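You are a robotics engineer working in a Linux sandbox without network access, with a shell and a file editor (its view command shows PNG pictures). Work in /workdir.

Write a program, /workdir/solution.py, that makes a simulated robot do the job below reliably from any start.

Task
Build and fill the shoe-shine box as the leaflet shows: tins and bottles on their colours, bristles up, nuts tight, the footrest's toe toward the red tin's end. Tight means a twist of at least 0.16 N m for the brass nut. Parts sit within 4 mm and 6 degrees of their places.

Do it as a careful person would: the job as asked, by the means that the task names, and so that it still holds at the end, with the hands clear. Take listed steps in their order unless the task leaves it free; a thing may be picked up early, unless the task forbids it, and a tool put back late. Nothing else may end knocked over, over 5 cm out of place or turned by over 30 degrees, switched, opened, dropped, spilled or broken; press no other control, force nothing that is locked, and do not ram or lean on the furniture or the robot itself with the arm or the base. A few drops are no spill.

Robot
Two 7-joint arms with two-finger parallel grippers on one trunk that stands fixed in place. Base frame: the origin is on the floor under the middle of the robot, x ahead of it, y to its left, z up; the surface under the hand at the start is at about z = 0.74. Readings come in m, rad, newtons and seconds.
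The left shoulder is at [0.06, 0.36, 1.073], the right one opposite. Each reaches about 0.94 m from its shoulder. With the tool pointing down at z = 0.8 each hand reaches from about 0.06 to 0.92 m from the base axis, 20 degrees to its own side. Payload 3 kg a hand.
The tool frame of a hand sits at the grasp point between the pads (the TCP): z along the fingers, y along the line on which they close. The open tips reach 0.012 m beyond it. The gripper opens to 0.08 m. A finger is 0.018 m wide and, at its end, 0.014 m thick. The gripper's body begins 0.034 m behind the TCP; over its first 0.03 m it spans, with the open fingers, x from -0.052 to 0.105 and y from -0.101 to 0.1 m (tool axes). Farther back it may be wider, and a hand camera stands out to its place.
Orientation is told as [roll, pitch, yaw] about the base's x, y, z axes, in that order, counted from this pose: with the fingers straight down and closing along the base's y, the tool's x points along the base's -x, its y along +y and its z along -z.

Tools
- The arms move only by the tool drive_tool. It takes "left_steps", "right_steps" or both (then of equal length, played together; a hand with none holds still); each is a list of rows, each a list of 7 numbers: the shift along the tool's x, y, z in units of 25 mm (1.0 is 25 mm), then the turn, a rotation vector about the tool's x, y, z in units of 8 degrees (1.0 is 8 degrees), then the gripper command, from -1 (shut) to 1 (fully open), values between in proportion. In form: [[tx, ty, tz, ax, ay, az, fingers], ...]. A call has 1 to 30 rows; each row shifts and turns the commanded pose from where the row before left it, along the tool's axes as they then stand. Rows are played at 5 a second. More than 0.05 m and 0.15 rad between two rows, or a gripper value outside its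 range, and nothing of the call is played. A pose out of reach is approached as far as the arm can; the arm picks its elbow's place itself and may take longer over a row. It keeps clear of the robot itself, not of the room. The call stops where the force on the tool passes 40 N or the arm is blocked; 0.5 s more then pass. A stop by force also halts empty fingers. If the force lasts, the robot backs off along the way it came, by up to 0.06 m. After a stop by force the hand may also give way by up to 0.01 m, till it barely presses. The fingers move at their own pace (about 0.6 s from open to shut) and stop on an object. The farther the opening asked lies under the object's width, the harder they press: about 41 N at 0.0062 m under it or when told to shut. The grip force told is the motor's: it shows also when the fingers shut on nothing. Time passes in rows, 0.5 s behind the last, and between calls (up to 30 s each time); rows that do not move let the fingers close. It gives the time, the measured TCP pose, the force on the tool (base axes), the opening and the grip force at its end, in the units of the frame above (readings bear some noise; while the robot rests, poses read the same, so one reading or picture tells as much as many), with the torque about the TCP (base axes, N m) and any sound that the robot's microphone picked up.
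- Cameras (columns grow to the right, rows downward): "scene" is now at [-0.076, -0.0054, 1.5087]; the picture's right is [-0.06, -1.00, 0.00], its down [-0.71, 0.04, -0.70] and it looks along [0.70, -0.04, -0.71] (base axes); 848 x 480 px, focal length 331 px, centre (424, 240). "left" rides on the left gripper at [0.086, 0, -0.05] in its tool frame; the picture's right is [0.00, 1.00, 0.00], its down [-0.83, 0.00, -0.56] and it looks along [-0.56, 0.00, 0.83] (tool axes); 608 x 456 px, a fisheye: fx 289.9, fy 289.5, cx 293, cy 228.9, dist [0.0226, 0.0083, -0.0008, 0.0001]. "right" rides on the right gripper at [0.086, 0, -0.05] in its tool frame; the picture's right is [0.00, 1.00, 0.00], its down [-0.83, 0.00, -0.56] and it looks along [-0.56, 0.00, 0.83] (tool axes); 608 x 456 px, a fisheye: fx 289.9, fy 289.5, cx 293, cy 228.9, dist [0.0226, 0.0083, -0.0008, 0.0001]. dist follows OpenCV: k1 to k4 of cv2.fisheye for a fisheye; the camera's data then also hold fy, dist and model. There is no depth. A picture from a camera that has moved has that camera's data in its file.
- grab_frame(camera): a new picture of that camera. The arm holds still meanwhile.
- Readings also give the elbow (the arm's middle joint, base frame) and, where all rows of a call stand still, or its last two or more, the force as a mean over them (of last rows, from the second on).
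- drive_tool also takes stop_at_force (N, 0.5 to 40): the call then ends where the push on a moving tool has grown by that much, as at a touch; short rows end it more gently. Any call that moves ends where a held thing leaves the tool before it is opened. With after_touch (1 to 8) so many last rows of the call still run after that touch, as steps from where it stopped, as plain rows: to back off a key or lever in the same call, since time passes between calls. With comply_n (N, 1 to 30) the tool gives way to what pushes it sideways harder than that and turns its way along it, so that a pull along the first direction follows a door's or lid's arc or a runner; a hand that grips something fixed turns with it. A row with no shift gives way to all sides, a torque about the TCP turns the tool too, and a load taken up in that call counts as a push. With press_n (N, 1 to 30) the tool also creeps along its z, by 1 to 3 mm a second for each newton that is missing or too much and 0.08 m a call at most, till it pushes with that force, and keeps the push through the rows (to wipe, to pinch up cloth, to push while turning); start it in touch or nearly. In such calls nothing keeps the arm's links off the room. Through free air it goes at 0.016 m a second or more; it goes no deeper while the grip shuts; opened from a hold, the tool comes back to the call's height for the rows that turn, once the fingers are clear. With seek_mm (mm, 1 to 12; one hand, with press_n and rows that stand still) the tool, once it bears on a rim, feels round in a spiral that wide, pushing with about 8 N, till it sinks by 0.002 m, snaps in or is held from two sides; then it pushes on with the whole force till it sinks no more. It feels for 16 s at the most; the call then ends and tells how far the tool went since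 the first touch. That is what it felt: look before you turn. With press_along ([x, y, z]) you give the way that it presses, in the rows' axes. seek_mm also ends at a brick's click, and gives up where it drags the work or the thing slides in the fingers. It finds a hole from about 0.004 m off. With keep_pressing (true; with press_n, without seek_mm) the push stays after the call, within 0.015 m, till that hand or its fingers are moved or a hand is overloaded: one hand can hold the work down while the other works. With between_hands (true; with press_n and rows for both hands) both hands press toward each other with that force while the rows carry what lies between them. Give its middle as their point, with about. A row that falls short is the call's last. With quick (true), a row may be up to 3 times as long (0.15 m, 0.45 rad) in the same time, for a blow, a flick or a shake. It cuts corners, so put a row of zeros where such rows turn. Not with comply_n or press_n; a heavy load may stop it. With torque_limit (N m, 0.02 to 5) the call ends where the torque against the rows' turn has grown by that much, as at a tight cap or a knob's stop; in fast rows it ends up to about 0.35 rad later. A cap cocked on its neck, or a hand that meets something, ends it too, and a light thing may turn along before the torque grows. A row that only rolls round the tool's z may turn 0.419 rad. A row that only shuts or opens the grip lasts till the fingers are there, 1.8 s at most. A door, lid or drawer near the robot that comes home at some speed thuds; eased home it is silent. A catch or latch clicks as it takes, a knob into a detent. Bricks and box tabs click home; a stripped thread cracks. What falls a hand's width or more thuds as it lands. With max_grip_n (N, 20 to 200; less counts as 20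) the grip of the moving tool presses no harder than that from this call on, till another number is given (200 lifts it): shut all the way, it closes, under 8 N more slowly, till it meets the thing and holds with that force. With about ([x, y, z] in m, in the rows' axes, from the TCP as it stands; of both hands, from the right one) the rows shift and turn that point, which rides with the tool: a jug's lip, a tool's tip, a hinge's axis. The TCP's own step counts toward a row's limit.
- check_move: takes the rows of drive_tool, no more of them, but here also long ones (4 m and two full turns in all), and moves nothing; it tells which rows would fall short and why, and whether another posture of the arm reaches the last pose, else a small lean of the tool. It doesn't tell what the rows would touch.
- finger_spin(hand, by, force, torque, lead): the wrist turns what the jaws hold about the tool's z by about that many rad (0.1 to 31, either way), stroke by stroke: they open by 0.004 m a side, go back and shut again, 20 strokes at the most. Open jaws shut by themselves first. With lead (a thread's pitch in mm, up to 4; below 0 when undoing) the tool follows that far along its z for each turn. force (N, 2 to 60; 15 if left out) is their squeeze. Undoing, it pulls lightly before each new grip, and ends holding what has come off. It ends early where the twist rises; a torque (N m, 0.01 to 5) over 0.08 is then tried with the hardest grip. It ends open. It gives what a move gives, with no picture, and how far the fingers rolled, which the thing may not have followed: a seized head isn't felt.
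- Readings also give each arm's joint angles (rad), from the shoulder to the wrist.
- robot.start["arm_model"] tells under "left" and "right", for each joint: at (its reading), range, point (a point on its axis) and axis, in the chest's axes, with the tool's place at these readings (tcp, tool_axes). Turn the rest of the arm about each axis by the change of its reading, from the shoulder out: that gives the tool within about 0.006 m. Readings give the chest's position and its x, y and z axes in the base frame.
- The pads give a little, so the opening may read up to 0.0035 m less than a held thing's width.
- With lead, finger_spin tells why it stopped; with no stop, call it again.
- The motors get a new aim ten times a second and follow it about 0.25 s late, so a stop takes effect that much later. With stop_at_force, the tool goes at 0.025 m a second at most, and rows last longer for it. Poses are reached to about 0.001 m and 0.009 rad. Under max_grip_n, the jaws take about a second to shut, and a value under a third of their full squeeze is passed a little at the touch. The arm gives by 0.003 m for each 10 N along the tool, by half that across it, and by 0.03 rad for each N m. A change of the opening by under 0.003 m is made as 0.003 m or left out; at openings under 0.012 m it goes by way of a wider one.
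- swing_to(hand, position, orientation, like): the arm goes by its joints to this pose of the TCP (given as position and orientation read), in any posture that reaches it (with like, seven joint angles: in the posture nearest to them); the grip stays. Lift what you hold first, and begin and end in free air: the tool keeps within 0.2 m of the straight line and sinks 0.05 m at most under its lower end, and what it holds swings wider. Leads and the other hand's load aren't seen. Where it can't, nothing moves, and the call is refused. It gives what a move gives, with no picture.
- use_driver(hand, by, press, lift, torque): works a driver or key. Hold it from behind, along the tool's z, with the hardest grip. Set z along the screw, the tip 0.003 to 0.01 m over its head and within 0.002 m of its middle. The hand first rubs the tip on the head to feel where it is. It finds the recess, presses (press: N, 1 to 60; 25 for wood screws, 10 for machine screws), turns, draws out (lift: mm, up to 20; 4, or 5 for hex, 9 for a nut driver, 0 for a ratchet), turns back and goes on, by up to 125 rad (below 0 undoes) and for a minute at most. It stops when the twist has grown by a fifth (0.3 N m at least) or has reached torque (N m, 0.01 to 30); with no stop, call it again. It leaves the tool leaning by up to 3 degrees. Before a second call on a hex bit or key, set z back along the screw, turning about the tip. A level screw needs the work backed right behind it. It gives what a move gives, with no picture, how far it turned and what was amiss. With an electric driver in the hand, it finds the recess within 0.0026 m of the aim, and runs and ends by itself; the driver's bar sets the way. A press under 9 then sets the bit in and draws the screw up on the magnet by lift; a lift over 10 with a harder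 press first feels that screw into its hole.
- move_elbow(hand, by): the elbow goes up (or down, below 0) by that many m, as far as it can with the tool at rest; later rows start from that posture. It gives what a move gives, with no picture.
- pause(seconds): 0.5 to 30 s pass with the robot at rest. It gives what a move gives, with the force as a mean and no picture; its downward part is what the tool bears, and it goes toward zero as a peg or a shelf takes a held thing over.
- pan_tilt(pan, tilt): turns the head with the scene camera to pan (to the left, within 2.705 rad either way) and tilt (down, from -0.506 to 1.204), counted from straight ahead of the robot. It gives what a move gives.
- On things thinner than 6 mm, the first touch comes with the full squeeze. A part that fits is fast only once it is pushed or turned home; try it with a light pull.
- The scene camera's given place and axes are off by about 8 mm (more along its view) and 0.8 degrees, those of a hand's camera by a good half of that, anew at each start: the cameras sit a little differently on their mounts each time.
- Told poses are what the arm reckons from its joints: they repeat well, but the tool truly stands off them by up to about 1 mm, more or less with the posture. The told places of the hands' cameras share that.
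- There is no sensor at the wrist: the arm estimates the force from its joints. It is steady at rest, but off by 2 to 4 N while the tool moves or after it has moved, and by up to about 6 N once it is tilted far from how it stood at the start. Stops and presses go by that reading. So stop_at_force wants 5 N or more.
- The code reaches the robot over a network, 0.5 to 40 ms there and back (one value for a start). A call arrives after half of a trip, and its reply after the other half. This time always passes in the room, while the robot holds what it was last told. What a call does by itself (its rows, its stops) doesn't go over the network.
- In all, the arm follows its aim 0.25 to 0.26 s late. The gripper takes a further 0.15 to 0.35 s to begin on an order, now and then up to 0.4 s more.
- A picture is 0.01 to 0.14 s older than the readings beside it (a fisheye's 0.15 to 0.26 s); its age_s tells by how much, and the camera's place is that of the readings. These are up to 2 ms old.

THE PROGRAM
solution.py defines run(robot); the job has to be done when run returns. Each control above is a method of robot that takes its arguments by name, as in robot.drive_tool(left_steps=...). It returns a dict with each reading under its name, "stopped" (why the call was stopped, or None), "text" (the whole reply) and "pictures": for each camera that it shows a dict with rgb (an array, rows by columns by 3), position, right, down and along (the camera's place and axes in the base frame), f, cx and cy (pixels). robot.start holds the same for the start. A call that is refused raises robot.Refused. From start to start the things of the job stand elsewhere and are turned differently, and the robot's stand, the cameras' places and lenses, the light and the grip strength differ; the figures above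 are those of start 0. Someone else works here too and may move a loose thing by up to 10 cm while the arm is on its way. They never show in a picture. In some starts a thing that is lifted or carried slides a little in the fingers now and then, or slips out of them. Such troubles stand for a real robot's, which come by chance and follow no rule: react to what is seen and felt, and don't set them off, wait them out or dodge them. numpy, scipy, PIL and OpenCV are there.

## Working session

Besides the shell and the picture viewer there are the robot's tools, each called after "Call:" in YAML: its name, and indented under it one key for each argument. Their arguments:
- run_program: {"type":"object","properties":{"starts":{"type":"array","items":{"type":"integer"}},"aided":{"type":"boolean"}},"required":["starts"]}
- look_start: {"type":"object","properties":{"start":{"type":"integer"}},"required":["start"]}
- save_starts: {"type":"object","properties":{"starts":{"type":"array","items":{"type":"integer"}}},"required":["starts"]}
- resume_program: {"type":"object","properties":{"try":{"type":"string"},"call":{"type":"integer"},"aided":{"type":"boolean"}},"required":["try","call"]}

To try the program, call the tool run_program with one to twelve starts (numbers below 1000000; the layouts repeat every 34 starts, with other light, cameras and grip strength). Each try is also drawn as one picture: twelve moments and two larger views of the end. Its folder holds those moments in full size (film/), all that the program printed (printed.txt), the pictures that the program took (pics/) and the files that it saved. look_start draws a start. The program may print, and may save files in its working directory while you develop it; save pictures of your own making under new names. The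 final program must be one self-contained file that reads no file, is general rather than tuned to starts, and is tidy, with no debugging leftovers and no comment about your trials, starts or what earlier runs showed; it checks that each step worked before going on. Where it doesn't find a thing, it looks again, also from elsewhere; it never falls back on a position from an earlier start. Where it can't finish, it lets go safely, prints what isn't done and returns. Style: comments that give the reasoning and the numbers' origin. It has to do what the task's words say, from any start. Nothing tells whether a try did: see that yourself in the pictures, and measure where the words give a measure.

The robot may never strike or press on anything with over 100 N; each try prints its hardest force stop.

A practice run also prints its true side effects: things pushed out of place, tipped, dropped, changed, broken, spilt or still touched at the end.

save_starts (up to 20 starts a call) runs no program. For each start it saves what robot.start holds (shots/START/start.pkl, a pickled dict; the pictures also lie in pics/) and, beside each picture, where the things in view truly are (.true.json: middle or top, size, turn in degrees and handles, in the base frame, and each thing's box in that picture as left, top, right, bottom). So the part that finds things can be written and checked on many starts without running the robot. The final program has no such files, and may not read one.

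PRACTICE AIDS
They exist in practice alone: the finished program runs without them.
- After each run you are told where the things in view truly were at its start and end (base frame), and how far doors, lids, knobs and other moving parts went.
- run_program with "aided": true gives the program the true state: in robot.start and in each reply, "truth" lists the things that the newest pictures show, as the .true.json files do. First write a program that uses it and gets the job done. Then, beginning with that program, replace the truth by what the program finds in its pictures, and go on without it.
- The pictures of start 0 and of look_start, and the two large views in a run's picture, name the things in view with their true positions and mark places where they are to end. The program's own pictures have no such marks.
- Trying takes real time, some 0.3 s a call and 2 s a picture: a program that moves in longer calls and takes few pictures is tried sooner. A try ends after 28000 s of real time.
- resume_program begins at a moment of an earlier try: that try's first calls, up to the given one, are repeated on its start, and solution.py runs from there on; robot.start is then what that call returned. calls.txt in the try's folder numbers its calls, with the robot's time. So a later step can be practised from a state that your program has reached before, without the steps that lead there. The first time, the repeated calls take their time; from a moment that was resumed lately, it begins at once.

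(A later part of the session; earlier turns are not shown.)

```bash
cd /workdir/dev && cat src/47_scene.py src/65_places.py
```

```text
# ---------------------------------------------------------------------------
# The scene: what the pictures have shown of every part
# ---------------------------------------------------------------------------

# Likeness from which a part counts as plainly seen and as found, and under which it is in doubt and gone.
CLEAR, FOUND, DOUBTFUL, GONE = 0.5, 0.36, 0.2, 0.08

# How a part may lie about, as turns about its x axis in degrees: upright, over the work board's
# edge or against the leaflet, on its side, upside down. The footrest tips over its row of pegs.
# The rarer a stance is, the more it has to beat the others by in likeness.
LEANS = {'tin': {0: 0, 22: 0.02, 90: 0.2, 180: 0.28}, 'nut': {0: 0, 24: 0.04, 90: 0.1, 180: 0.1},
         'bottle': {0: 0, 32: 0.03, 55: 0.03, 90: 0}, 'dauber': {0: 0, 40: 0.03, 70: 0.03, 94: 0},
         'brush': {0: 0, 22: 0.03, 90: 0.08, 180: 0.1}, 'footrest': {0: 0, 52: 0, -52: 0, 180: 0.08},
         'bridge': {0: 0, 90: 0.05}, 'divider': {0: 0, 45: 0.05, 90: 0}, 'board': {0: 0, 45: 0.05, 90: 0}}


def is_round(kind):
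    return kind.split()[-1] in ('tin', 'bottle', 'dauber', 'nut')


def is_tall(kind):
    return kind.split()[-1] in ('bottle', 'dauber')


def is_long(kind):
    return SHAPES[kind].radius > 60 * MM


def around(point, reach):
    return point[0] - reach, point[0] + reach, point[1] - reach, point[1] + reach


def within(point, region):
    return region[0] < point[0] < region[1] and region[2] < point[1] < region[3]


def is_level(pose):
    return tilt(pose) < 2 * DEG


class Scene:
    def __init__(self):
        self.base = Thing('base', np.eye(4), BASE)
        self.leaflet = Thing('leaflet', None, LEAFLET)
        self.fixtures = [self.base, self.leaflet, Thing('fittings', np.eye(4), FITTINGS), Thing('bin', np.eye(4), BIN)]
        self.things = [Thing(kind) for kind in (*SEATS, 'nut', 'nut', 'footrest')] + [Thing(*rack) for rack in RACKS]
        self.steps = leaflet_steps()
        self.places = [place for step in self.steps for place in step]
        self.failures = []

    def obstacles(self, *without):
        return Obstacles([t for t in self.fixtures + self.things if t not in without], self.failures)

    def others(self, *without):
        """What may hide a part."""
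        return [(t.shape, t.pose) for t in [self.base, *self.things] if t.pose is not None and t not in without]

    @property
    def lost(self):
        return [t for t in self.things if t.pose is None]

    def find_leaflet(self, views):
        """The leaflet stands behind the box, facing the robot. Returns whether it was found."""

        def best(poses):
            return max([fitted(views, LEAFLET, pose, (3, 6, 1, 0.1, 0.1, 1), self.others()) for pose in poses],
                       key=lambda found: found[1], default=(None, 0))

        stances = stances_of(LEAFLET, np.eye(4), np.arange(-14, 15) * DEG)
        pose, support = best(sweep(views, LEAFLET, stances, (0.21, 0.33, -0.09, 0.09), lambda points: [TABLE_Z], 8))
        if pose is not None:
            # Its long foot fixes all but the place along that line, which only its two sides show.
            pose, support = best([pose @ shift(y=y) for y in np.arange(-0.24, 0.24, 10 * MM)])
        self.leaflet.pose = pose
        return support > 0.4

    def base_in(self, views):
        """The base's pose as the views show it, or None. It is loose and slides under a few newtons."""
        old = self.base.pose
        level = frame(old[:3, 3] * (1, 1, 0), (0, 0, heading(old[:, 0])))
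        pose, support = tracked(views, BASE, [level], (1, 1, 0.7, 0.12, 0.12, 0.2), (4, 4, 0.7, 0.12, 0.12, 1), self.others(self.base))
        return pose if support > 0.2 else None

    def track_base(self, views):
        """Moves the base, with all that is in it, to where the views show it. Returns whether they do."""
        pose = self.base_in(views)
        if pose is not None:
            for thing in self.things:
                if thing.place:
                    thing.pose = pose @ inverse(self.base.pose) @ thing.pose
            self.base.pose = pose
        return pose is not None

    def fit_held(self, thing, tool, views):
        """Corrects the pose of a thing between the pads, by the hand's own view and, if there is one, one from the side.

        It can only slide and swing in the plane of the pads, the tool's x-z plane. Returns how well it then shows.
        """
        others, shape, start = self.others(thing), thing.shape, thing.pose

        def rarity(slide, swing):
            # As a rule it has stayed put. If not, it has mostly slid downward.
            return 0.02 * np.linalg.norm(slide * (1, 1, 0.3), axis=-1) / MM + min(0.01 * abs(swing) / DEG, 0.06)

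        slides = np.array([(x, 0, z) for x in range(-16, 17) for z in range(-16, 17)]) * MM @ tool[:3, :3].T
        slides = slides[np.linalg.norm(slides + 5 * MM * UP, axis=1) < 11.5 * MM]
        # From one swing to the next, the thing's far end moves by about 1.5 mm.
        count = round(30 * DEG / np.clip(1.5 * MM / shape.radius, 1.2 * DEG, 4 * DEG))
        rough = []
        for swing in np.arange(-count, count + 1) * 30 * DEG / count:
            pose = tool @ turn(y=swing) @ inverse(tool) @ start
            scores = shifted_scores(views, shape, pose, slides) - 0.2 * rarity(slides, 3 * swing)
            rough += [(scores[k], swing, frame(slides[k]) @ pose) for k in np.argsort(-scores)[:30]]
        rough.sort(key=lambda guess: -guess[0])
        guesses = distinct(shape.corners, [start] + [pose for _, swing, pose in rough if swing == 0], 4, 2.5 * MM)
        guesses = distinct(shape.corners, guesses + [pose for _, _, pose in rough], 7, 2.5 * MM)
        found = []
        for guess in guesses:
            pose, support = fitted(views, shape, guess, (1.2, 0.4, 1.2, 0.4, 0.7, 0.6, 3), others, False, tool)
            change, score = inverse(tool) @ pose @ inverse(start) @ tool, 0.6 * likeness(views, shape, pose, others)[0] + 0.4 * support
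            found.append((score - rarity(tool[:3, :3] @ change[:3, 3], rotation_vector(change)[1]), score, pose))
        _, score, thing.pose = max(found, key=lambda entry: entry[0])
        return score

    def refit(self, thing, views, wide=False):
        """Corrects a part's pose by the views. Returns its likeness, or None if they show too little of it."""
        others, guesses = self.others(thing), [thing.pose]
        if thing.place:
            spreads = (1.2, 1.2, 1, 0.7, 0.7, 0.7)
            if thing.kind == 'nut' and not thing.place.tight:
                guesses = [shift(z=height * MM) @ thing.place.goal(self) for height in (0, 3, 6)]
        else:
            spreads = (3, 3, 0.7, 0.3, 0.3, 2) if is_level(thing.pose) else (3, 3, 2, 4, 4, 4)
        poses = [fitted(views, thing.shape, guess, spreads, others, wide)[0] for guess in guesses]
        (score, shown), pose = max([(likeness(views, thing.shape, pose, others), pose) for pose in poses], key=lambda found: found[0])
        if shown < 0.4:
            return None
        if is_round(thing.kind):
            # No picture tells a round part's roll, so it keeps the one that its grasp was planned for.
            pose = pose @ turn(z=-heading((inverse(thing.pose) @ pose)[:2, 0]))
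        if score > DOUBTFUL:
            thing.pose = rested(thing.shape, pose)
        return score

    def seems_gone(self, thing, views, least_shown):
        """Whether a part that was felt and seen to sit in its place is plainly not there."""
        score, shown = likeness(views, thing.shape, thing.pose, self.others(thing))
        return score < GONE and shown > least_shown and not thing.trusted

    def misfit(self, shape, pose, without):
        """How far (m) a pose is from one in which a part could rest: sunk into something, afloat, or about to topple."""
        points, centre = carry(pose, shape.points), carry(pose, shape.centre)
        inner = carry(pose, shape.skin[:, :3] - 1.5 * MM * shape.skin[:, 3:])
        touch = ground(points) - points[:, 2]
        depth = touch.max()
        for other in self.fixtures + self.things:
            if other.pose is not None and other is not without:
                if np.linalg.norm(other.centre - centre) < shape.radius + other.shape.radius:
                    back = inverse(other.pose)
                    into = other.shape.depth(carry(back, points))
                    touch = np.maximum(touch, into)
                    # Pins, sockets and racks reach into the parts that they hold. Two like parts at
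                    # one pose only touch with their skins, so the room that they share counts too.
                    if other.kind != 'fittings':
                        depth = max(depth, into.max(), 50 * MM * np.mean(other.shape.depth(carry(back, inner)) > 0) - 5 * MM)
        # Its middle has to lie over the points on which it bears, or nearly does.
        bearing = cv2.convexHull(np.float32(points[touch > min(touch.max(), 0) - 3.5 * MM, :2] / MM))
        overhang = -cv2.pointPolygonTest(bearing, tuple(centre[:2] / MM), True) * MM
        return max(depth, -touch.max(), min(overhang, 8 * MM))

    def sightings(self, thing, views, region):
        """Poses in a region that look like this part, each with the rarity of its stance."""
        shape, others = thing.shape, self.others(thing)
        # What falls into the filled box comes to lie on the parts there.
        heaps = [0.012, 0.024, 0.036, 0.048] if any(t.place for t in self.things) else []
        heaps += [t.pose[2, 3] + BRIDGE_HEIGHT * MM for t in self.things if t.place and t.kind == 'bridge']
        # Holders keep a part at heights that the sweep does not try.
        held = [pose for kind, pose in RACKS if kind == thing.kind] + [
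            shift(z=share * place.mouth) @ place.goal(self) for place in self.places for share in (0, 0.5) if place.kind == thing.kind]

        def levels(points):
            heights = np.unique(ground(points))
            return [*heights, *heaps] if heights.max() == 0 else heights

        for lean, rarity in LEANS[thing.kind.split()[-1]].items():
            # The far end of a part moves by 7 mm from one stance to the next.
            radius = shape.radius * (abs(np.sin(lean * DEG)) if is_round(thing.kind) else 1)
            yaws = np.linspace(0, 2 * np.pi, max(1, int(2 * np.pi * radius / (7 * MM))), endpoint=False)
            poses = sweep(views, shape, stances_of(shape, turn(x=lean * DEG), yaws), region, levels, 4)
            for pose in poses + held * (lean == 0):
                spreads = (3, 3, 3, 7, 7, 4) if lean else (3, 3, 1.2, 0.3, 0.3, 4)
                pose = fitted(views, shape, pose, spreads, others)[0]
                # That a part has left its place takes plain proof.
                strayed = thing.last_place and apart(pose, thing.last_place.goal(self))[0] > 5 * MM
                yield pose, rarity * (0.2 if thing.dropped else 1) + 0.1 * bool(strayed)

    def search(self, things, views, region):
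        """Gives lost parts the poses that explain the views best, the clearest first."""

        def merit(thing, pose, rarity):
            score, shown = likeness(views, thing.shape, pose, self.others(thing))
            # Up to 3 mm of misfit are within the errors. One view alone does not tell a part's height.
            return score - rarity - 0.04 * max(self.misfit(thing.shape, pose, thing) / MM - 3, 0) - 0.3 * max(1.5 - shown, 0)

        poses = {}
        for thing in things:
            if thing.kind not in poses:
                poses[thing.kind] = list(self.sightings(thing, views, region))
        queue = [[merit(thing, *found), thing, *found] for thing in things for found in poses[thing.kind]]
        while queue := sorted((entry for entry in queue if entry[1].pose is None and entry[0] > FOUND), key=lambda entry: -entry[0]):
            score, thing, pose, rarity = queue[0]
            # Parts found meanwhile may have taken its room.
            queue[0][0] = merit(thing, pose, rarity)
            if queue[0][0] > score - 0.01:
                thing.pose, thing.clear = rested(thing.shape, pose), score > CLEAR

    def update(self, views, region):
        """Checks what is known of a region against the views, and searches it for what is missing."""
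        self.track_base(views)
        unclear = []
        for thing in self.things:
            if thing.pose is None or not within(thing.centre, region):
                continue
            if thing.place and thing.sure:
                if self.seems_gone(thing, views, 1.2):
                    thing.lose()
                continue
            score = self.refit(thing, views, wide=not thing.place)
            if score is not None and score < (GONE if thing.place else CLEAR):
                unclear += [(thing, thing.pose)] * bool(score > DOUBTFUL)
                thing.lose()
        self.search(self.lost, views, region)
        for thing, pose in unclear:
            if thing.pose is None and self.misfit(thing.shape, pose, thing) < 5 * MM:
                thing.pose = pose
        self.take_stock()

    def take_stock(self):
        """Notes which parts sit in their places."""
        for place in self.places:
            sitting = [t for t in self.things if t.kind == place.kind and t.pose is not None and place.holds(self, t)]
            for thing in self.things:
                if thing.place is place or thing in sitting[:1]:
                    thing.place = place if thing in sitting[:1] else None
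# ---------------------------------------------------------------------------
# The leaflet's steps
# ---------------------------------------------------------------------------


class Place:
    """Where a part belongs. mouth is the height over its seat at which the part first meets its holder."""

    def __init__(self, kind, x, y, z, yaw, mouth):
        self.kind, self.mouth = kind, mouth * MM
        self.seat = shift(x * MM, y * MM, z * MM) @ turn(z=yaw * DEG)
        self.tries = 0
        self.tight = False

    def filler(self, scene):
        return next((thing for thing in scene.things if thing.place is self), None)

    def is_done(self, scene):
        return self.filler(scene) is not None and (self.tight or self.kind != 'nut')

    def goal(self, scene):
        """The part's pose there. Boards have about 1 mm of play, so what goes on them follows them as they stand."""
        nominal = scene.base.pose @ self.seat
        placed = [t for t in scene.things if t.place]
        studs = [carry(t.pose, (0, 0, STUD_TOP * MM)) for t in placed if t.kind == 'end board']
        bridges = [t.pose for t in placed if t.kind == 'bridge']
        if self.kind == 'bridge' and len(studs) == 2:
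            middle, along = np.mean(studs, 0), studs[0] - studs[1]
        elif self.kind == 'nut' and len(studs) == 2:
            middle, along = min(studs, key=lambda stud: np.linalg.norm(stud - nominal[:3, 3])), nominal[:3, 0]
        elif self.kind == 'footrest' and bridges:
            middle, along = bridges[0][:3, 3], bridges[0][:3, 0]
        else:
            return nominal
        return frame((*middle[:2], nominal[2, 3]), (0, 0, heading(along * np.sign(along @ nominal[:3, 0]))))

    def holds(self, scene, thing):
        """Whether a part sits here. The holders keep a seated part within 3 mm; the job allows 4 mm and 6 degrees."""
        off = inverse(self.goal(scene)) @ thing.pose
        if self.kind == 'nut' and not self.tight:
            # A nut is in place as soon as it is on its stud, however far up.
            off[2, 3] -= np.clip(off[2, 3], 0, self.mouth - 4 * MM)
        skew = tilt(off) if is_round(self.kind) else min(apart(off @ like, np.eye(4))[1] for like in SYMMETRIES[self.kind])
        return np.linalg.norm(off[:3, 3]) < 3.8 * MM and skew < 5 * DEG


def leaflet_steps():
    """The places, step by step. Within a step the order is free; the far side comes first, while it is easy to reach."""

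    def seats(*kinds):
        return [Place(kind, *SEATS[kind], 0, 90, FRAME_HEIGHT) for kind in kinds]

    deck = END_HEIGHT + BRIDGE_HEIGHT
    return [seats('red tin', 'brown tin', 'black tin'),
            seats('brush', 'dauber', 'blue bottle', 'white bottle'),
            [Place('divider', 0, 0, 0, 90, FORK_HEIGHT)],
            [Place('side board', x, 0, 0, 90, POST_HEIGHT) for x in (76, -76)],
            [Place('end board', 0, y, 0, 0, POST_HEIGHT) for y in (-STUD_Y, STUD_Y)],
            [Place('bridge', 0, 0, END_HEIGHT, 90, STUD_TOP - END_HEIGHT)],
            [Place('nut', 0, y, deck, 0, STUD_TOP - deck) for y in (-STUD_Y, STUD_Y)],
            # The toe points to the red tin's end.
            [Place('footrest', 0, 0, deck, 90 * np.sign(SEATS['red tin'][1]), PEG_LENGTH)]]


def choose_leg(arms, scene, places):
    """The next carry toward filling one of these places: (place, thing, leg)."""
    for place in places:
        goal = place.goal(scene)
        parts = [t for t in scene.things if t.kind == place.kind and not t.place and t.pose is not None]
        plans = [(t, plan_carry(arms, scene.obstacles(t), t, place, goal)) for t in parts]
        plans = [(t, leg) for t, leg in plans if leg]
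        if plans:
            return place, *min(plans, key=lambda plan: plan[1].cost + 4 * (plan[1].place is None))
    # Hemmed in or in the way: a loose neighbour that bars the hand is put aside first.
    loose = [t for t in scene.things if not t.place and t.pose is not None]
    for place, thing, other in itertools.product(places, loose, loose):
        goal = place.goal(scene)
        near = min(np.linalg.norm(other.centre - point) for point in (thing.centre, goal[:3, 3])) < other.shape.radius + 0.13
        if thing.kind == place.kind and other is not thing and near and plan_carry(
                arms, scene.obstacles(thing, other), thing, place, goal):
            obstacles = scene.obstacles(other)
            start = Station(arms, obstacles, other.kind, other.pose)
            for pose in resting_poses(obstacles, other, other.pose, False)[::-1]:
                if apart(pose, other.pose)[0] > 30 * MM and (leg := plan_leg(start, Station(arms, obstacles, other.kind, pose))):
                    return place, other, leg
    return places[0], None, None
```

```bash
cd /workdir/dev && cat src/50_arm.py src/40_world.py src/20_shapes.py
```

```text
# ---------------------------------------------------------------------------
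# The arms. Outside this class every pose is in the box's axes. Each arm has
# its own pose of the box, which takes up that arm's errors of about 1 mm.
# ---------------------------------------------------------------------------

DOWN = np.diag([-1.0, 1.0, -1.0, 1.0])   # the tool at orientation [0, 0, 0]
FULL_OPENING = 80 * MM
STRETCH = 0.713      # shoulder to wrist; the straight arm has 0.719 m
TWIST = 156 * DEG    # the last joint goes 164 degrees either way from its middle
STEEPEST = 62 * DEG  # the most that a hand leans near the table; farther, its wrist comes down on things
BALLS = np.array([0.07, 0.115, 0.09, 0.1, 0.11, 0.12, 0.13])   # radii round the fingers, the hand at any twist, the forearm
HIGH = 0.36          # from this height a held end board swings clear of the finished box
ELBOW_UP = [0.0, -0.2, 0.0, 2.3, 0.0, 1.0, 0.0]   # joint angles of a hand that points down before its shoulder
SHORT = 'it fell short of its aim'


class Trouble(Exception):
    """A step did not go as planned. The job looks again and tries anew."""


def across(v, axis):
    return v - axis * np.sum(v * axis, -1, keepdims=True)


class Arm:
    def __init__(self, robot, side):
        self.robot, self.side, self.sign = robot, side, 1 if side == 'left' else -1
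        self.other = None
        self.reading = robot.start
        self.box = np.eye(4)
        self.mount, self.gain = np.eye(4), 1.0
        self.told_aim = self.told
        self.opening = FULL_OPENING
        self.load = self.hold = None   # the thing in the fingers, and its pose in the tool's axes

    def read(self, name):
        return self.reading[f'{self.side}_{name}']

    @property
    def told(self):
        return frame(self.read('position'), Rotation.from_euler('xyz', self.read('orientation')).as_rotvec()) @ DOWN

    @property
    def pose(self):
        return inverse(self.box) @ self.told

    @property
    def aim(self):
        return inverse(self.box) @ self.told_aim

    @property
    def gap(self):
        return self.read('finger_gap')

    @property
    def shoulder(self):
        return carry(inverse(self.box), (0.06, 0.36 * self.sign, 1.073))

    @property
    def elbow(self):
        return carry(inverse(self.box), self.read('elbow'))

    @property
    def park(self):
        """High on the arm's own side, out of the other arm's way and of the head camera's view."""
        return inverse(self.box) @ shift(0.42, 0.42 * self.sign, 1.08) @ DOWN

    @property
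    def is_parked(self):
        return apart(self.pose, self.park)[0] < 20 * MM

    @property
    def twist(self):
        """The last joint's turn: 0 with the camera toward the arm. Its range has its middle at 45 degrees toward the other arm."""
        return self.sign * self.read('joint angles')[6]

    def posture(self, poses):
        """For tool poses, with the elbow up: the distance from shoulder to wrist, the twist, and the wrist's bend.

        By the arm's model the wrist lies 0.207 m behind the TCP and 0.088 m beside the tool's axis. Upper arm and
        forearm are 0.327 and 0.393 m long, and the forearm's axis dips 12 degrees more than the line between its ends.
        """
        x, z = poses[..., :3, 0], poses[..., :3, 2]
        out = poses[..., :3, 3] - 0.207 * z - self.shoulder
        wrist = out - 0.088 * unit(across(out, z))
        stretch = np.linalg.norm(wrist, axis=-1, keepdims=True)
        dip = (np.arccos(np.clip((stretch ** 2 + 0.393 ** 2 - 0.327 ** 2) / (2 * 0.393 * stretch), -1, 1))
               + 12 * DEG - np.arcsin(wrist[..., 2:] / stretch))
        level = unit(across(wrist, UP))
        bend = np.arcsin(np.sum(z * (-level * np.sin(dip) - UP * np.cos(dip)), -1))
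        # When the tool leans sideways, the elbow takes about a third of that on itself and the wrist the rest.
        side = across(0.7 * (level * np.cos(dip) - UP * np.sin(dip)) + 0.3 * unit(out), z)
        twist = np.arctan2(np.sum(np.cross(side, x) * z, -1), -np.sum(side * x, -1))
        middle = -45 * DEG * self.sign
        return stretch[..., 0], middle + wrapped(twist - middle), bend

    def effort(self, poses, steepest=STEEPEST):
        """How awkward tool poses are for this arm; infinite where it cannot take them.

        A wrist that is nearly straight flips over at the least lean to a side, and then hangs at its joints' ends.
        """
        stretch, twist, bend = self.posture(poses)
        off_middle = abs(twist + 45 * DEG * self.sign)
        lean = np.arccos(np.clip(-poses[..., 2, 2], -1, 1))
        effort = ((np.maximum(stretch - 0.67, 0) / 0.03) ** 2 + (off_middle / (135 * DEG)) ** 6 + (lean / (50 * DEG)) ** 2
                  + (np.maximum(25 * DEG - bend, 0) / (17 * DEG)) ** 2)
        possible = (stretch < STRETCH) & (off_middle < TWIST) & (lean < steepest) & (bend > -15 * DEG)
        possible[possible] = self.room(poses[possible], self.other.park[None]) > 0
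        return np.where(possible, effort, np.inf)

    def balls(self, poses, aside=0.0):
        """For tool poses, the middles of BALLS. The elbow is taken to stand over the middle between shoulder and wrist, or that far aside."""
        tcp, z = poses[..., :3, 3], poses[..., :3, 2]
        wrist = tcp - 0.207 * z
        forearm = (self.shoulder - wrist) / 2 + 0.2 * UP + aside
        return np.stack([tcp - 0.01 * z, tcp - 0.08 * z] + [wrist + share * forearm for share in np.linspace(0, 1, 5)], -2)

    def room(self, poses, other_poses):
        """For each tool pose, the least distance to the other arm at any of its poses, with its elbow as far aside as now."""
        other = self.other
        theirs = other.balls(other_poses, other.elbow - other.balls(other.pose)[-1])
        gaps = np.linalg.norm(self.balls(poses)[:, None, :, None] - theirs[:, None], axis=-1)
        return (gaps - BALLS - BALLS[:, None]).min((1, 2, 3))

    def within_reach(self, pose):
        """The pose, drawn toward the shoulder as far as needed."""
        for _ in range(4):
            excess = self.posture(pose)[0] - STRETCH
            if excess > 0:
                pose = frame(unit((self.shoulder - pose[:3, 3]) * (1, 1, 0)) * (excess + 0.2 * MM)) @ pose
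        return pose

    def row(self, a, b):
        step = inverse(a) @ b
        fingers = np.clip(2 * self.opening / FULL_OPENING - 1, -1, 1)
        return [float(v) for v in (*step[:3, 3] / (25 * MM), *rotation_vector(step) / (8 * DEG), fingers)]

    def call(self, tool, **arguments):
        try:
            self.reading = getattr(self.robot, tool)(**arguments)
        except self.robot.Refused as refusal:
            raise Trouble(f'{tool} was refused: {refusal}') from refusal
        if self.load:
            self.load.pose = self.pose @ self.hold
        return self.reading

    def drive(self, poses, step=35 * MM, swing=7.5 * DEG, **options):
        """Goes through the poses in rows no longer than step and swing. Returns why it stopped, or None."""
        path = [self.told_aim]
        for goal in poses:
            goal = self.box @ goal
            distance, angle = apart(path[-1], goal)
            count = max(1, int(np.ceil(max(distance / step, angle / swing) - 1e-6)))
            path += [between(path[-1], goal, (k + 1) / count) for k in range(count)]
        rows = [self.row(a, b) for a, b in zip(path, path[1:])]
        for part in np.array_split(np.arange(len(rows)), int(np.ceil(len(rows) / 30))):
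            stopped = self.call('drive_tool', **{f'{self.side}_steps': [rows[k] for k in part]}, **options)['stopped']
            # The robot counts rows on from its own aim, not from where the tool stands. That aim is
            # the path's end as long as the arm followed; otherwise the tool's place is the best guess.
            self.told_aim = path[part[-1] + 1]
            distance, angle = apart(self.told, self.told_aim)
            if stopped or distance > 5 * MM or angle > 2 * DEG:
                self.told_aim = self.told
            if stopped or distance > 12 * MM or angle > 5 * DEG:
                return stopped or SHORT
        return None

    def move(self, poses, **options):
        """A move through free air, which has to arrive."""
        stopped = self.drive(poses, **options)
        if stopped:
            raise Trouble(f'the {self.side} arm was stopped: {stopped}')

    def raise_elbow(self):
        """The elbow stays wherever leaning moves have left it. It is put back up once it has swung 30 degrees aside."""
        side = carry(turn(z=self.twist), (0.088, 0, -0.207))
        line = unit(carry(self.pose, side) - self.shoulder)
        if unit(across(self.elbow - self.shoulder, line)) @ unit(across(UP, line)) < np.cos(30 * DEG):
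            self.call('move_elbow', hand=self.side, by=0.3)

    def twist_to(self, twist):
        """Turns the hand about its own axis, the way round that the last joint has room for."""
        for _ in range(3):
            change = twist - self.twist
            if abs(change) > 10 * DEG:
                self.drive([self.aim @ turn(z=-change * share) for share in (1 / 3, 2 / 3, 1)])

    def unwind(self):
        """Parks the arm from any posture, by its joints."""
        for _ in range(12):
            # With a joint at its end, each call plays only one row.
            if self.pose[2, 3] < HIGH - 12 * MM:
                self.drive([self.within_reach(shift(z=HIGH - self.aim[2, 3]) @ self.aim)], stop_at_force=20)
        over = self.box @ shift(z=HIGH - self.park[2, 3]) @ self.park
        stopped = self.call('swing_to', hand=self.side, position=over[:3, 3].tolist(), orientation=[0, 0, 0], like=ELBOW_UP)['stopped']
        self.told_aim = self.told
        if stopped:
            raise Trouble(f'the {self.side} arm was stopped: {stopped}')
        self.move([self.park])

    def settle(self, goal, within=0.35 * MM):
        """Brings the tool to a pose more exactly than a plain move does. Returns whether it got near.

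        The arm leaves out changes under about 1 mm or half a degree, so it is led off by 3 mm and
        1.5 degrees, toward its shoulder, and comes back in one row, until it lands well.
        """
        off = nudged(goal, np.array([-3, 3 * self.sign, 3]) * MM, np.array([-1.5 * self.sign, -1.5, 1.5]) * DEG)
        for attempt in range(7):
            self.told_aim = between(self.told_aim, self.told, 1 / (1 + attempt) if attempt < 2 else 0.35)
            self.move([off] * 3 + [goal])
            miss = self.pose @ inverse(goal)
            if (np.linalg.norm(self.pose[:2, 3] - goal[:2, 3]) < within
                    and np.linalg.norm(rotation_vector(miss)) < within / 0.1):
                break
        return apart(self.pose, goal)[0] < 3 * MM

    def grip(self, opening):
        self.opening = float(np.clip(opening, 0, FULL_OPENING))
        self.drive([self.aim] * 2)

    def back_off(self, by=60 * MM):
        """Draws the open fingers off a thing, slowly as long as they are beside it."""
        start = self.aim
        self.move([start @ shift(z=-25 * MM)], step=8 * MM)
        self.move([start @ shift(z=-by)])

    def look(self, *near):
        """A picture from the hand's camera. near names the other arm if its hand may be in the picture."""
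        # The picture is up to 0.26 s older than the readings, so the arm has to have stood for that long.
        self.call('pause', seconds=0.5)
        picture = self.robot.grab_frame(camera=self.side)['pictures'][self.side]
        view = View(picture, self.mount, [(hand_shape(round(self.gap / MM)), self.told)], self.gain)
        view.rebase(self.box)
        view.in_front += [(hand_shape(round(arm.gap / MM), True), arm.pose) for arm in near]
        return view
# ---------------------------------------------------------------------------
# What stands where
# ---------------------------------------------------------------------------

BOARD_Z, TABLE_Z = -14 * MM, -26 * MM   # the work board that the kit lies on, and the table
WORK_BOARD = Shape(block(-205, 134, -440, 440, -26, -14, 'beech'))
LEAFLET = Shape(Solid(oblong(0, 186, -210, 210), oblong(145, 148, -210, 210), 0, 265, 'white'))

# The racks are part of the work board. Each is given by the pose of the part that stands in it.
ALONG_Y = turn(z=90 * DEG)
RACKS = [(kind, shift(x * MM, y * MM, z * MM) @ ALONG_Y) for kind, x, y, z in (
    ('divider', -165, 300, -14), ('side board', -115, 300, -14), ('side board', -65, 300, -14),
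    ('end board', 5, 255, -14), ('end board', 90, 355, -14), ('bridge', -160, 0, -4))]
SOCKETS = shift(0, -340 * MM, 0) @ turn(z=-90 * DEG)
FITTINGS = Shape(
    *[block(x - 10, x + 10, y + end * reach - 7, y + end * reach + 7, -14, 2) for end in (-1, 1) for x, y, reach in
      ((-165, 300, 97), (-115, 300, 97), (-65, 300, 97), (5, 255, 50), (90, 355, 50))],
    *[block(-186, -134, end * 80 - 5, end * 80 + 5, -14, 4) for end in (-1, 1)],
    *[rod(8.5, -14, 0, None, 0, y) for y in (-310, -370)],
    *[rod(4, -14, -2, None, -165, y) for y in (-345, -400)])
BIN = Shape(block(20, 260, 470, 660, -26, 110))


def ground(points):
    """The height of the base, the work board or the table under each point."""
    x, y = points[..., 0], points[..., 1]
    on_base = (abs(x) < BASE.high[0]) & (abs(y) < BASE.high[1])
    on_board = (x > WORK_BOARD.low[0]) & (x < WORK_BOARD.high[0]) & (abs(y) < WORK_BOARD.high[1])
    return np.where(on_base, 0.0, np.where(on_board, BOARD_Z, TABLE_Z))


def rested(shape, pose):
    """The pose, raised if it sinks into the ground."""
    corners = carry(pose, shape.corners)
    return shift(z=max(0.0, (ground(corners) - corners[:, 2]).max())) @ pose


class Thing:
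    """A part or a fixture. pose is None while it is lost; place is where it sits in the box, once it does."""

    def __init__(self, kind, pose=None, shape=None):
        self.kind, self.pose, self.place = kind, pose, None
        self.shape = shape or SHAPES[kind]
        self.last_seen = self.last_place = None
        self.clear = True      # it looked as it should when it was found
        self.sure = False      # confirmed from close by and from several sides
        self.dropped = False   # it may have fallen, and so may lie any way up
        # Once in its place it is not doubted. A tin cannot topple out of its ring, and hardly shows in the box's shade.
        self.trusted = 'tin' in kind

    @property
    def centre(self):
        return carry(self.pose, self.shape.centre)

    def lose(self, dropped=False):
        self.last_seen, self.last_place, self.dropped = self.centre, self.place, self.dropped or dropped
        self.pose, self.place, self.sure = None, None, False


class Obstacles:
    """Points on everything that stands above the ground, and the tool poses at which something went wrong before."""

    def __init__(self, things, failures):
        self.failures = failures
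        points = np.vstack([carry(t.pose, t.shape.points) for t in things if t.pose is not None] +
                           [WORK_BOARD.edges[:, :3]])
        # The flat tops of base and board are left to ground(), which is exact and quicker.
        flat = (abs(points[:, 2] - ground(points)) < MM) & (abs(ground(points + 6 * MM) - ground(points - 6 * MM)) < MM)
        self.points = points[~flat & (points[:, 2] > TABLE_Z)].astype(np.float32)

    def clearance(self, pose, blocks, enough=12 * MM, standing=False):
        """The least distance, up to enough, between these blocks at a pose and anything else (but the ground, if they stand on it)."""
        corners = carry(pose, blocks[:, CORNERS])
        least = enough if standing else min(enough, (corners[..., 2] - ground(corners)).min())
        low, high = corners.min((0, 1)) - enough, corners.max((0, 1)) + enough
        near = self.points[self.points[:, 2] > low[2]]
        near = near[((near > low) & (near < high)).all(1)]
        return min(least, block_distance(carry(inverse(pose), near), blocks))


CORNERS = np.array([(x, y, z) for x in (0, 1) for y in (2, 3) for z in (4, 5)])


def block_distance(points, blocks):
    if len(points) == 0:
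        return np.inf
    outside = [np.maximum(blocks[:, 2 * k, None] - points[:, k], points[:, k] - blocks[:, 2 * k + 1, None]) for k in range(3)]
    return np.maximum(np.maximum(outside[0], outside[1]), outside[2]).min()


def blocks_apart(one, other, pose):
    """The least gap between two sets of blocks, the other at this pose in the axes of the one."""

    def gaps(fixed, moved, pose):
        corners = carry(pose, moved[:, CORNERS])
        return np.maximum(fixed[:, None, ::2] - corners.max(1), corners.min(1) - fixed[:, None, 1::2]).max(-1)

    return np.maximum(gaps(one, other, pose), gaps(other, one, inverse(pose)).T).min()


def padded_hand(opening):
    """The hand's blocks in metres. Parts far from the fingers stray more when the hand is a little turned."""
    pads = np.array([0.5] * 6 + [3, 3, 4, 4, 8, 12])
    return (hand_blocks(opening) + pads[:, None] * (-1, 1, -1, 1, -1, 1)) * MM


def bounding_block(shape):
    return np.stack([shape.low, shape.high], 1).reshape(1, 6)
# ---------------------------------------------------------------------------
# The kit. All sizes are in mm and were measured in close pictures of the parts.
# A part's origin is the middle of the face that it stands on in the box.
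# ---------------------------------------------------------------------------


def tin(colour):
    return Shape(rod(25, 0, 12, 'metal'), rod(25.75, 12, 21.5, colour), disc(20.5, 22.3))


def bottle(colour):
    return Shape(rod(13.8, 0, 52.5, colour), rod(13.8, 52.5, 60.5, colour, top=9.5, rims=(False, False)),
                 rod(10.8, 60.5, 76.7, 'black'))


def plank(length, thickness, height, colour, *more):
    return Shape(block(-length / 2, length / 2, -thickness / 2, thickness / 2, 0, height, colour), *more)


STUD_Y, STUD_TOP, END_HEIGHT, BRIDGE_HEIGHT, PEG_X, PEG_LENGTH = 128, 138, 110, 14, 30, 12
SOLE = np.array([(77.4, 7.7), (72.4, 16), (62.6, 19.1), (30.9, 26), (22, 25.8), (-70, 18.6), (-74, 11.8)])
SOLE = np.vstack([SOLE, SOLE[::-1] * (1, -1)])

SHAPES = {
    'black tin': tin('black'), 'brown tin': tin('brown'), 'red tin': tin('red'),
    'blue bottle': bottle('blue'), 'white bottle': bottle('white'),
    'dauber': Shape(rod(10.8, 0, 8.5, 'felt'), rod(11, 8.5, 12.2, 'beech', rims=(True, False)),
                    rod(11, 12.2, 22.8, 'beech', top=7.2, rims=(False, False)),
                    rod(7.2, 22.8, 56.4, 'beech', top=7.8, rims=(False, True))),
    'brush': Shape(block(-41, 41, -13.6, 13.6, 0, 13.5, 'beech', rims=(True, False)),
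                   Solid(oblong(-36.4, 36.4, -10.7, 10.7), oblong(-37.2, 37.2, -11.3, 11.3), 13.5, 32.4, 'black')),
    'nut': Shape(rod(8.4, 0, 5.5, 'brass'), rod(12.95, 5.5, 16, 'brass'), disc(2.8, 16)),
    'divider': plank(232.7, 5.7, 31, 'beech'),
    'side board': plank(229.3, 5.7, 42, 'walnut'),
    'end board': plank(132, 11.7, END_HEIGHT, 'walnut', rod(2.8, END_HEIGHT, STUD_TOP, 'steel')),
    'bridge': plank(286, 36, BRIDGE_HEIGHT, 'walnut', *[disc(radius, BRIDGE_HEIGHT, end * x) for end in (-1, 1)
                                                         for radius, x in ((3.4, STUD_Y), (4.1, PEG_X))]),
    # The toe points along x. The pegs reach below the origin, into the bridge.
    'footrest': Shape(rod(3.6, -PEG_LENGTH, 0, 'steel', PEG_X), rod(3.6, -PEG_LENGTH, 0, 'steel', -PEG_X),
                      block(-37.2, 37.2, -7.5, 7.5, 0, 18.4, 'steel'), Solid(SOLE, SOLE, 18.4, 25.4, 'steel'),
                      block(-35.3, -30.8, -19.2, 19.2, 25.4, 33.4, 'steel')),
}

# The box's axes: origin in the middle of the base's top, y along the box, the tins' row at -x.
SEATS = {'black tin': (-37, 73), 'brown tin': (-37, 0), 'red tin': (-37, -73),
         'white bottle': (41, 88), 'blue bottle': (41, 42), 'dauber': (41, -1), 'brush': (37, -66.5)}
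RING_HEIGHT, FRAME_HEIGHT, FORK_HEIGHT, POST_HEIGHT = 6.3, 7, 16, 42


def base_shape():
    solids = [block(-92.4, 92.4, -144.2, 144.2, -14, 0, 'walnut')]
    for name, paint, colour in (('black tin', 23, 'black'), ('brown tin', 23, 'brown'), ('red tin', 23, 'red'),
                                ('white bottle', 11, 'white'), ('blue bottle', 11, 'blue'), ('dauber', 8, 'felt')):
        x, y = SEATS[name]
        solids += [rod(paint + 7.4, 0, RING_HEIGHT, None, x, y, hiding=False), disc(paint + 5, RING_HEIGHT, x, y),
                   disc(paint, 0.6, x, y, colour)]
    x, y = SEATS['brush']
    for end in (-1, 1):
        solids += [block(x - 18, x + 18, y + end * 42.7, y + end * 45.3, 0, FRAME_HEIGHT),
                   block(-7.4, 7.4, end * 117.6, end * 120.8, 0, FORK_HEIGHT)]
        for side in (-1, 1):
            solids += [block(x + side * 15.4, x + side * 18, y + end * 14.3, y + end * 42.7, 0, FRAME_HEIGHT),
                       block(side * 3.8, side * 7.4, end * 105.2, end * 117.6, 0, FORK_HEIGHT)]
            # A corner post, and the cheeks of its slots for a side board and an end board.
            solids += [block(side * x0, side * x1, end * y0, end * y1, 0, POST_HEIGHT) for x0, x1, y0, y1 in
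                       ((67.1, 84.9, 117, 138.9), (67.1, 72.6, 109.1, 117), (79.4, 84.9, 109.1, 117),
                        (59.1, 67.1, 117, 121.4), (59.1, 67.1, 134.5, 138.9))]
    return Shape(*solids)


BASE = base_shape()

# Each material from shade over plain light to glare, as a camera gives it once its colours are
# scaled so that the work board reads BOARD_COLOUR. Shade is warm, as its light comes off the board.
BOARD_COLOUR = np.array([185, 150, 105])
COLOURS = {
    'black': [(30, 24, 18), (41, 31, 19), (56, 52, 47), (80, 73, 69), (112, 107, 100)],
    'brown': [(55, 28, 13), (102, 66, 43), (129, 73, 38), (149, 96, 68), (180, 140, 118), (235, 212, 200)],
    'red': [(88, 26, 19), (118, 43, 33), (150, 35, 28), (150, 55, 44), (174, 68, 62), (196, 120, 107), (240, 190, 185)],
    'blue': [(43, 47, 55), (43, 53, 72), (50, 72, 112), (80, 103, 145), (119, 101, 77)],
    'white': [(94, 78, 55), (125, 108, 84), (164, 151, 131), (225, 220, 210)],
    'felt': [(75, 58, 36), (92, 84, 68), (130, 120, 102), (175, 165, 148)],
    'beech': [(70, 50, 28), (95, 66, 34), (130, 94, 54), (198, 154, 98), (205, 168, 120)],
    'walnut': [(50, 30, 17), (75, 43, 22), (110, 66, 42), (143, 92, 65), (160, 122, 102)],
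    'brass': [(116, 75, 19), (150, 110, 35), (200, 160, 45), (184, 145, 69), (235, 220, 120)],
    'steel': [(87, 83, 79), (135, 124, 108), (147, 143, 137), (215, 212, 208)],
    'metal': [(78, 60, 37), (108, 84, 54), (90, 86, 80), (170, 165, 158)],
    'board': [(126, 99, 68), (160, 130, 92), (188, 151, 104), (204, 168, 121)],
    'table': [(114, 111, 105), (157, 155, 150), (175, 173, 168)],
}


def hand_blocks(opening):
    """The hand as blocks in the tool's axes (x0, x1, y0, y1, z0, z1), from the robot's description and pictures of it."""
    g = opening / 2 / MM
    finger = [(-9, 9, g, g + 14, -8, 12), (-10, 10, g + 2, g + 20, -18, -5), (-10.5, 10.5, g + 6, g + 26, -34, -14)]
    return np.array(finger + [(x0, x1, -y1, -y0, z0, z1) for x0, x1, y0, y1, z0, z1 in finger] + [
        (-22, 22, -101, 101, -105, -34),     # body
        (-52, -22, -17, 17, -82, -42),       # plug
        (66, 107, -19, 19, -82, -43),        # camera
        (22, 82, -19, 19, -100, -66),        # its strut
        (-46, 95, -46, 46, -165, -105),      # last link with its nose
        (-50, 50, -50, 50, -260, -165)])     # wrist


@functools.cache
def hand_shape(millimetres, whole=False):
    """The hand at an opening: all of it, or the part that its own camera sees."""
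    return Shape(*[block(*sides) for sides in hand_blocks(millimetres * MM)[:None if whole else 7]])
```

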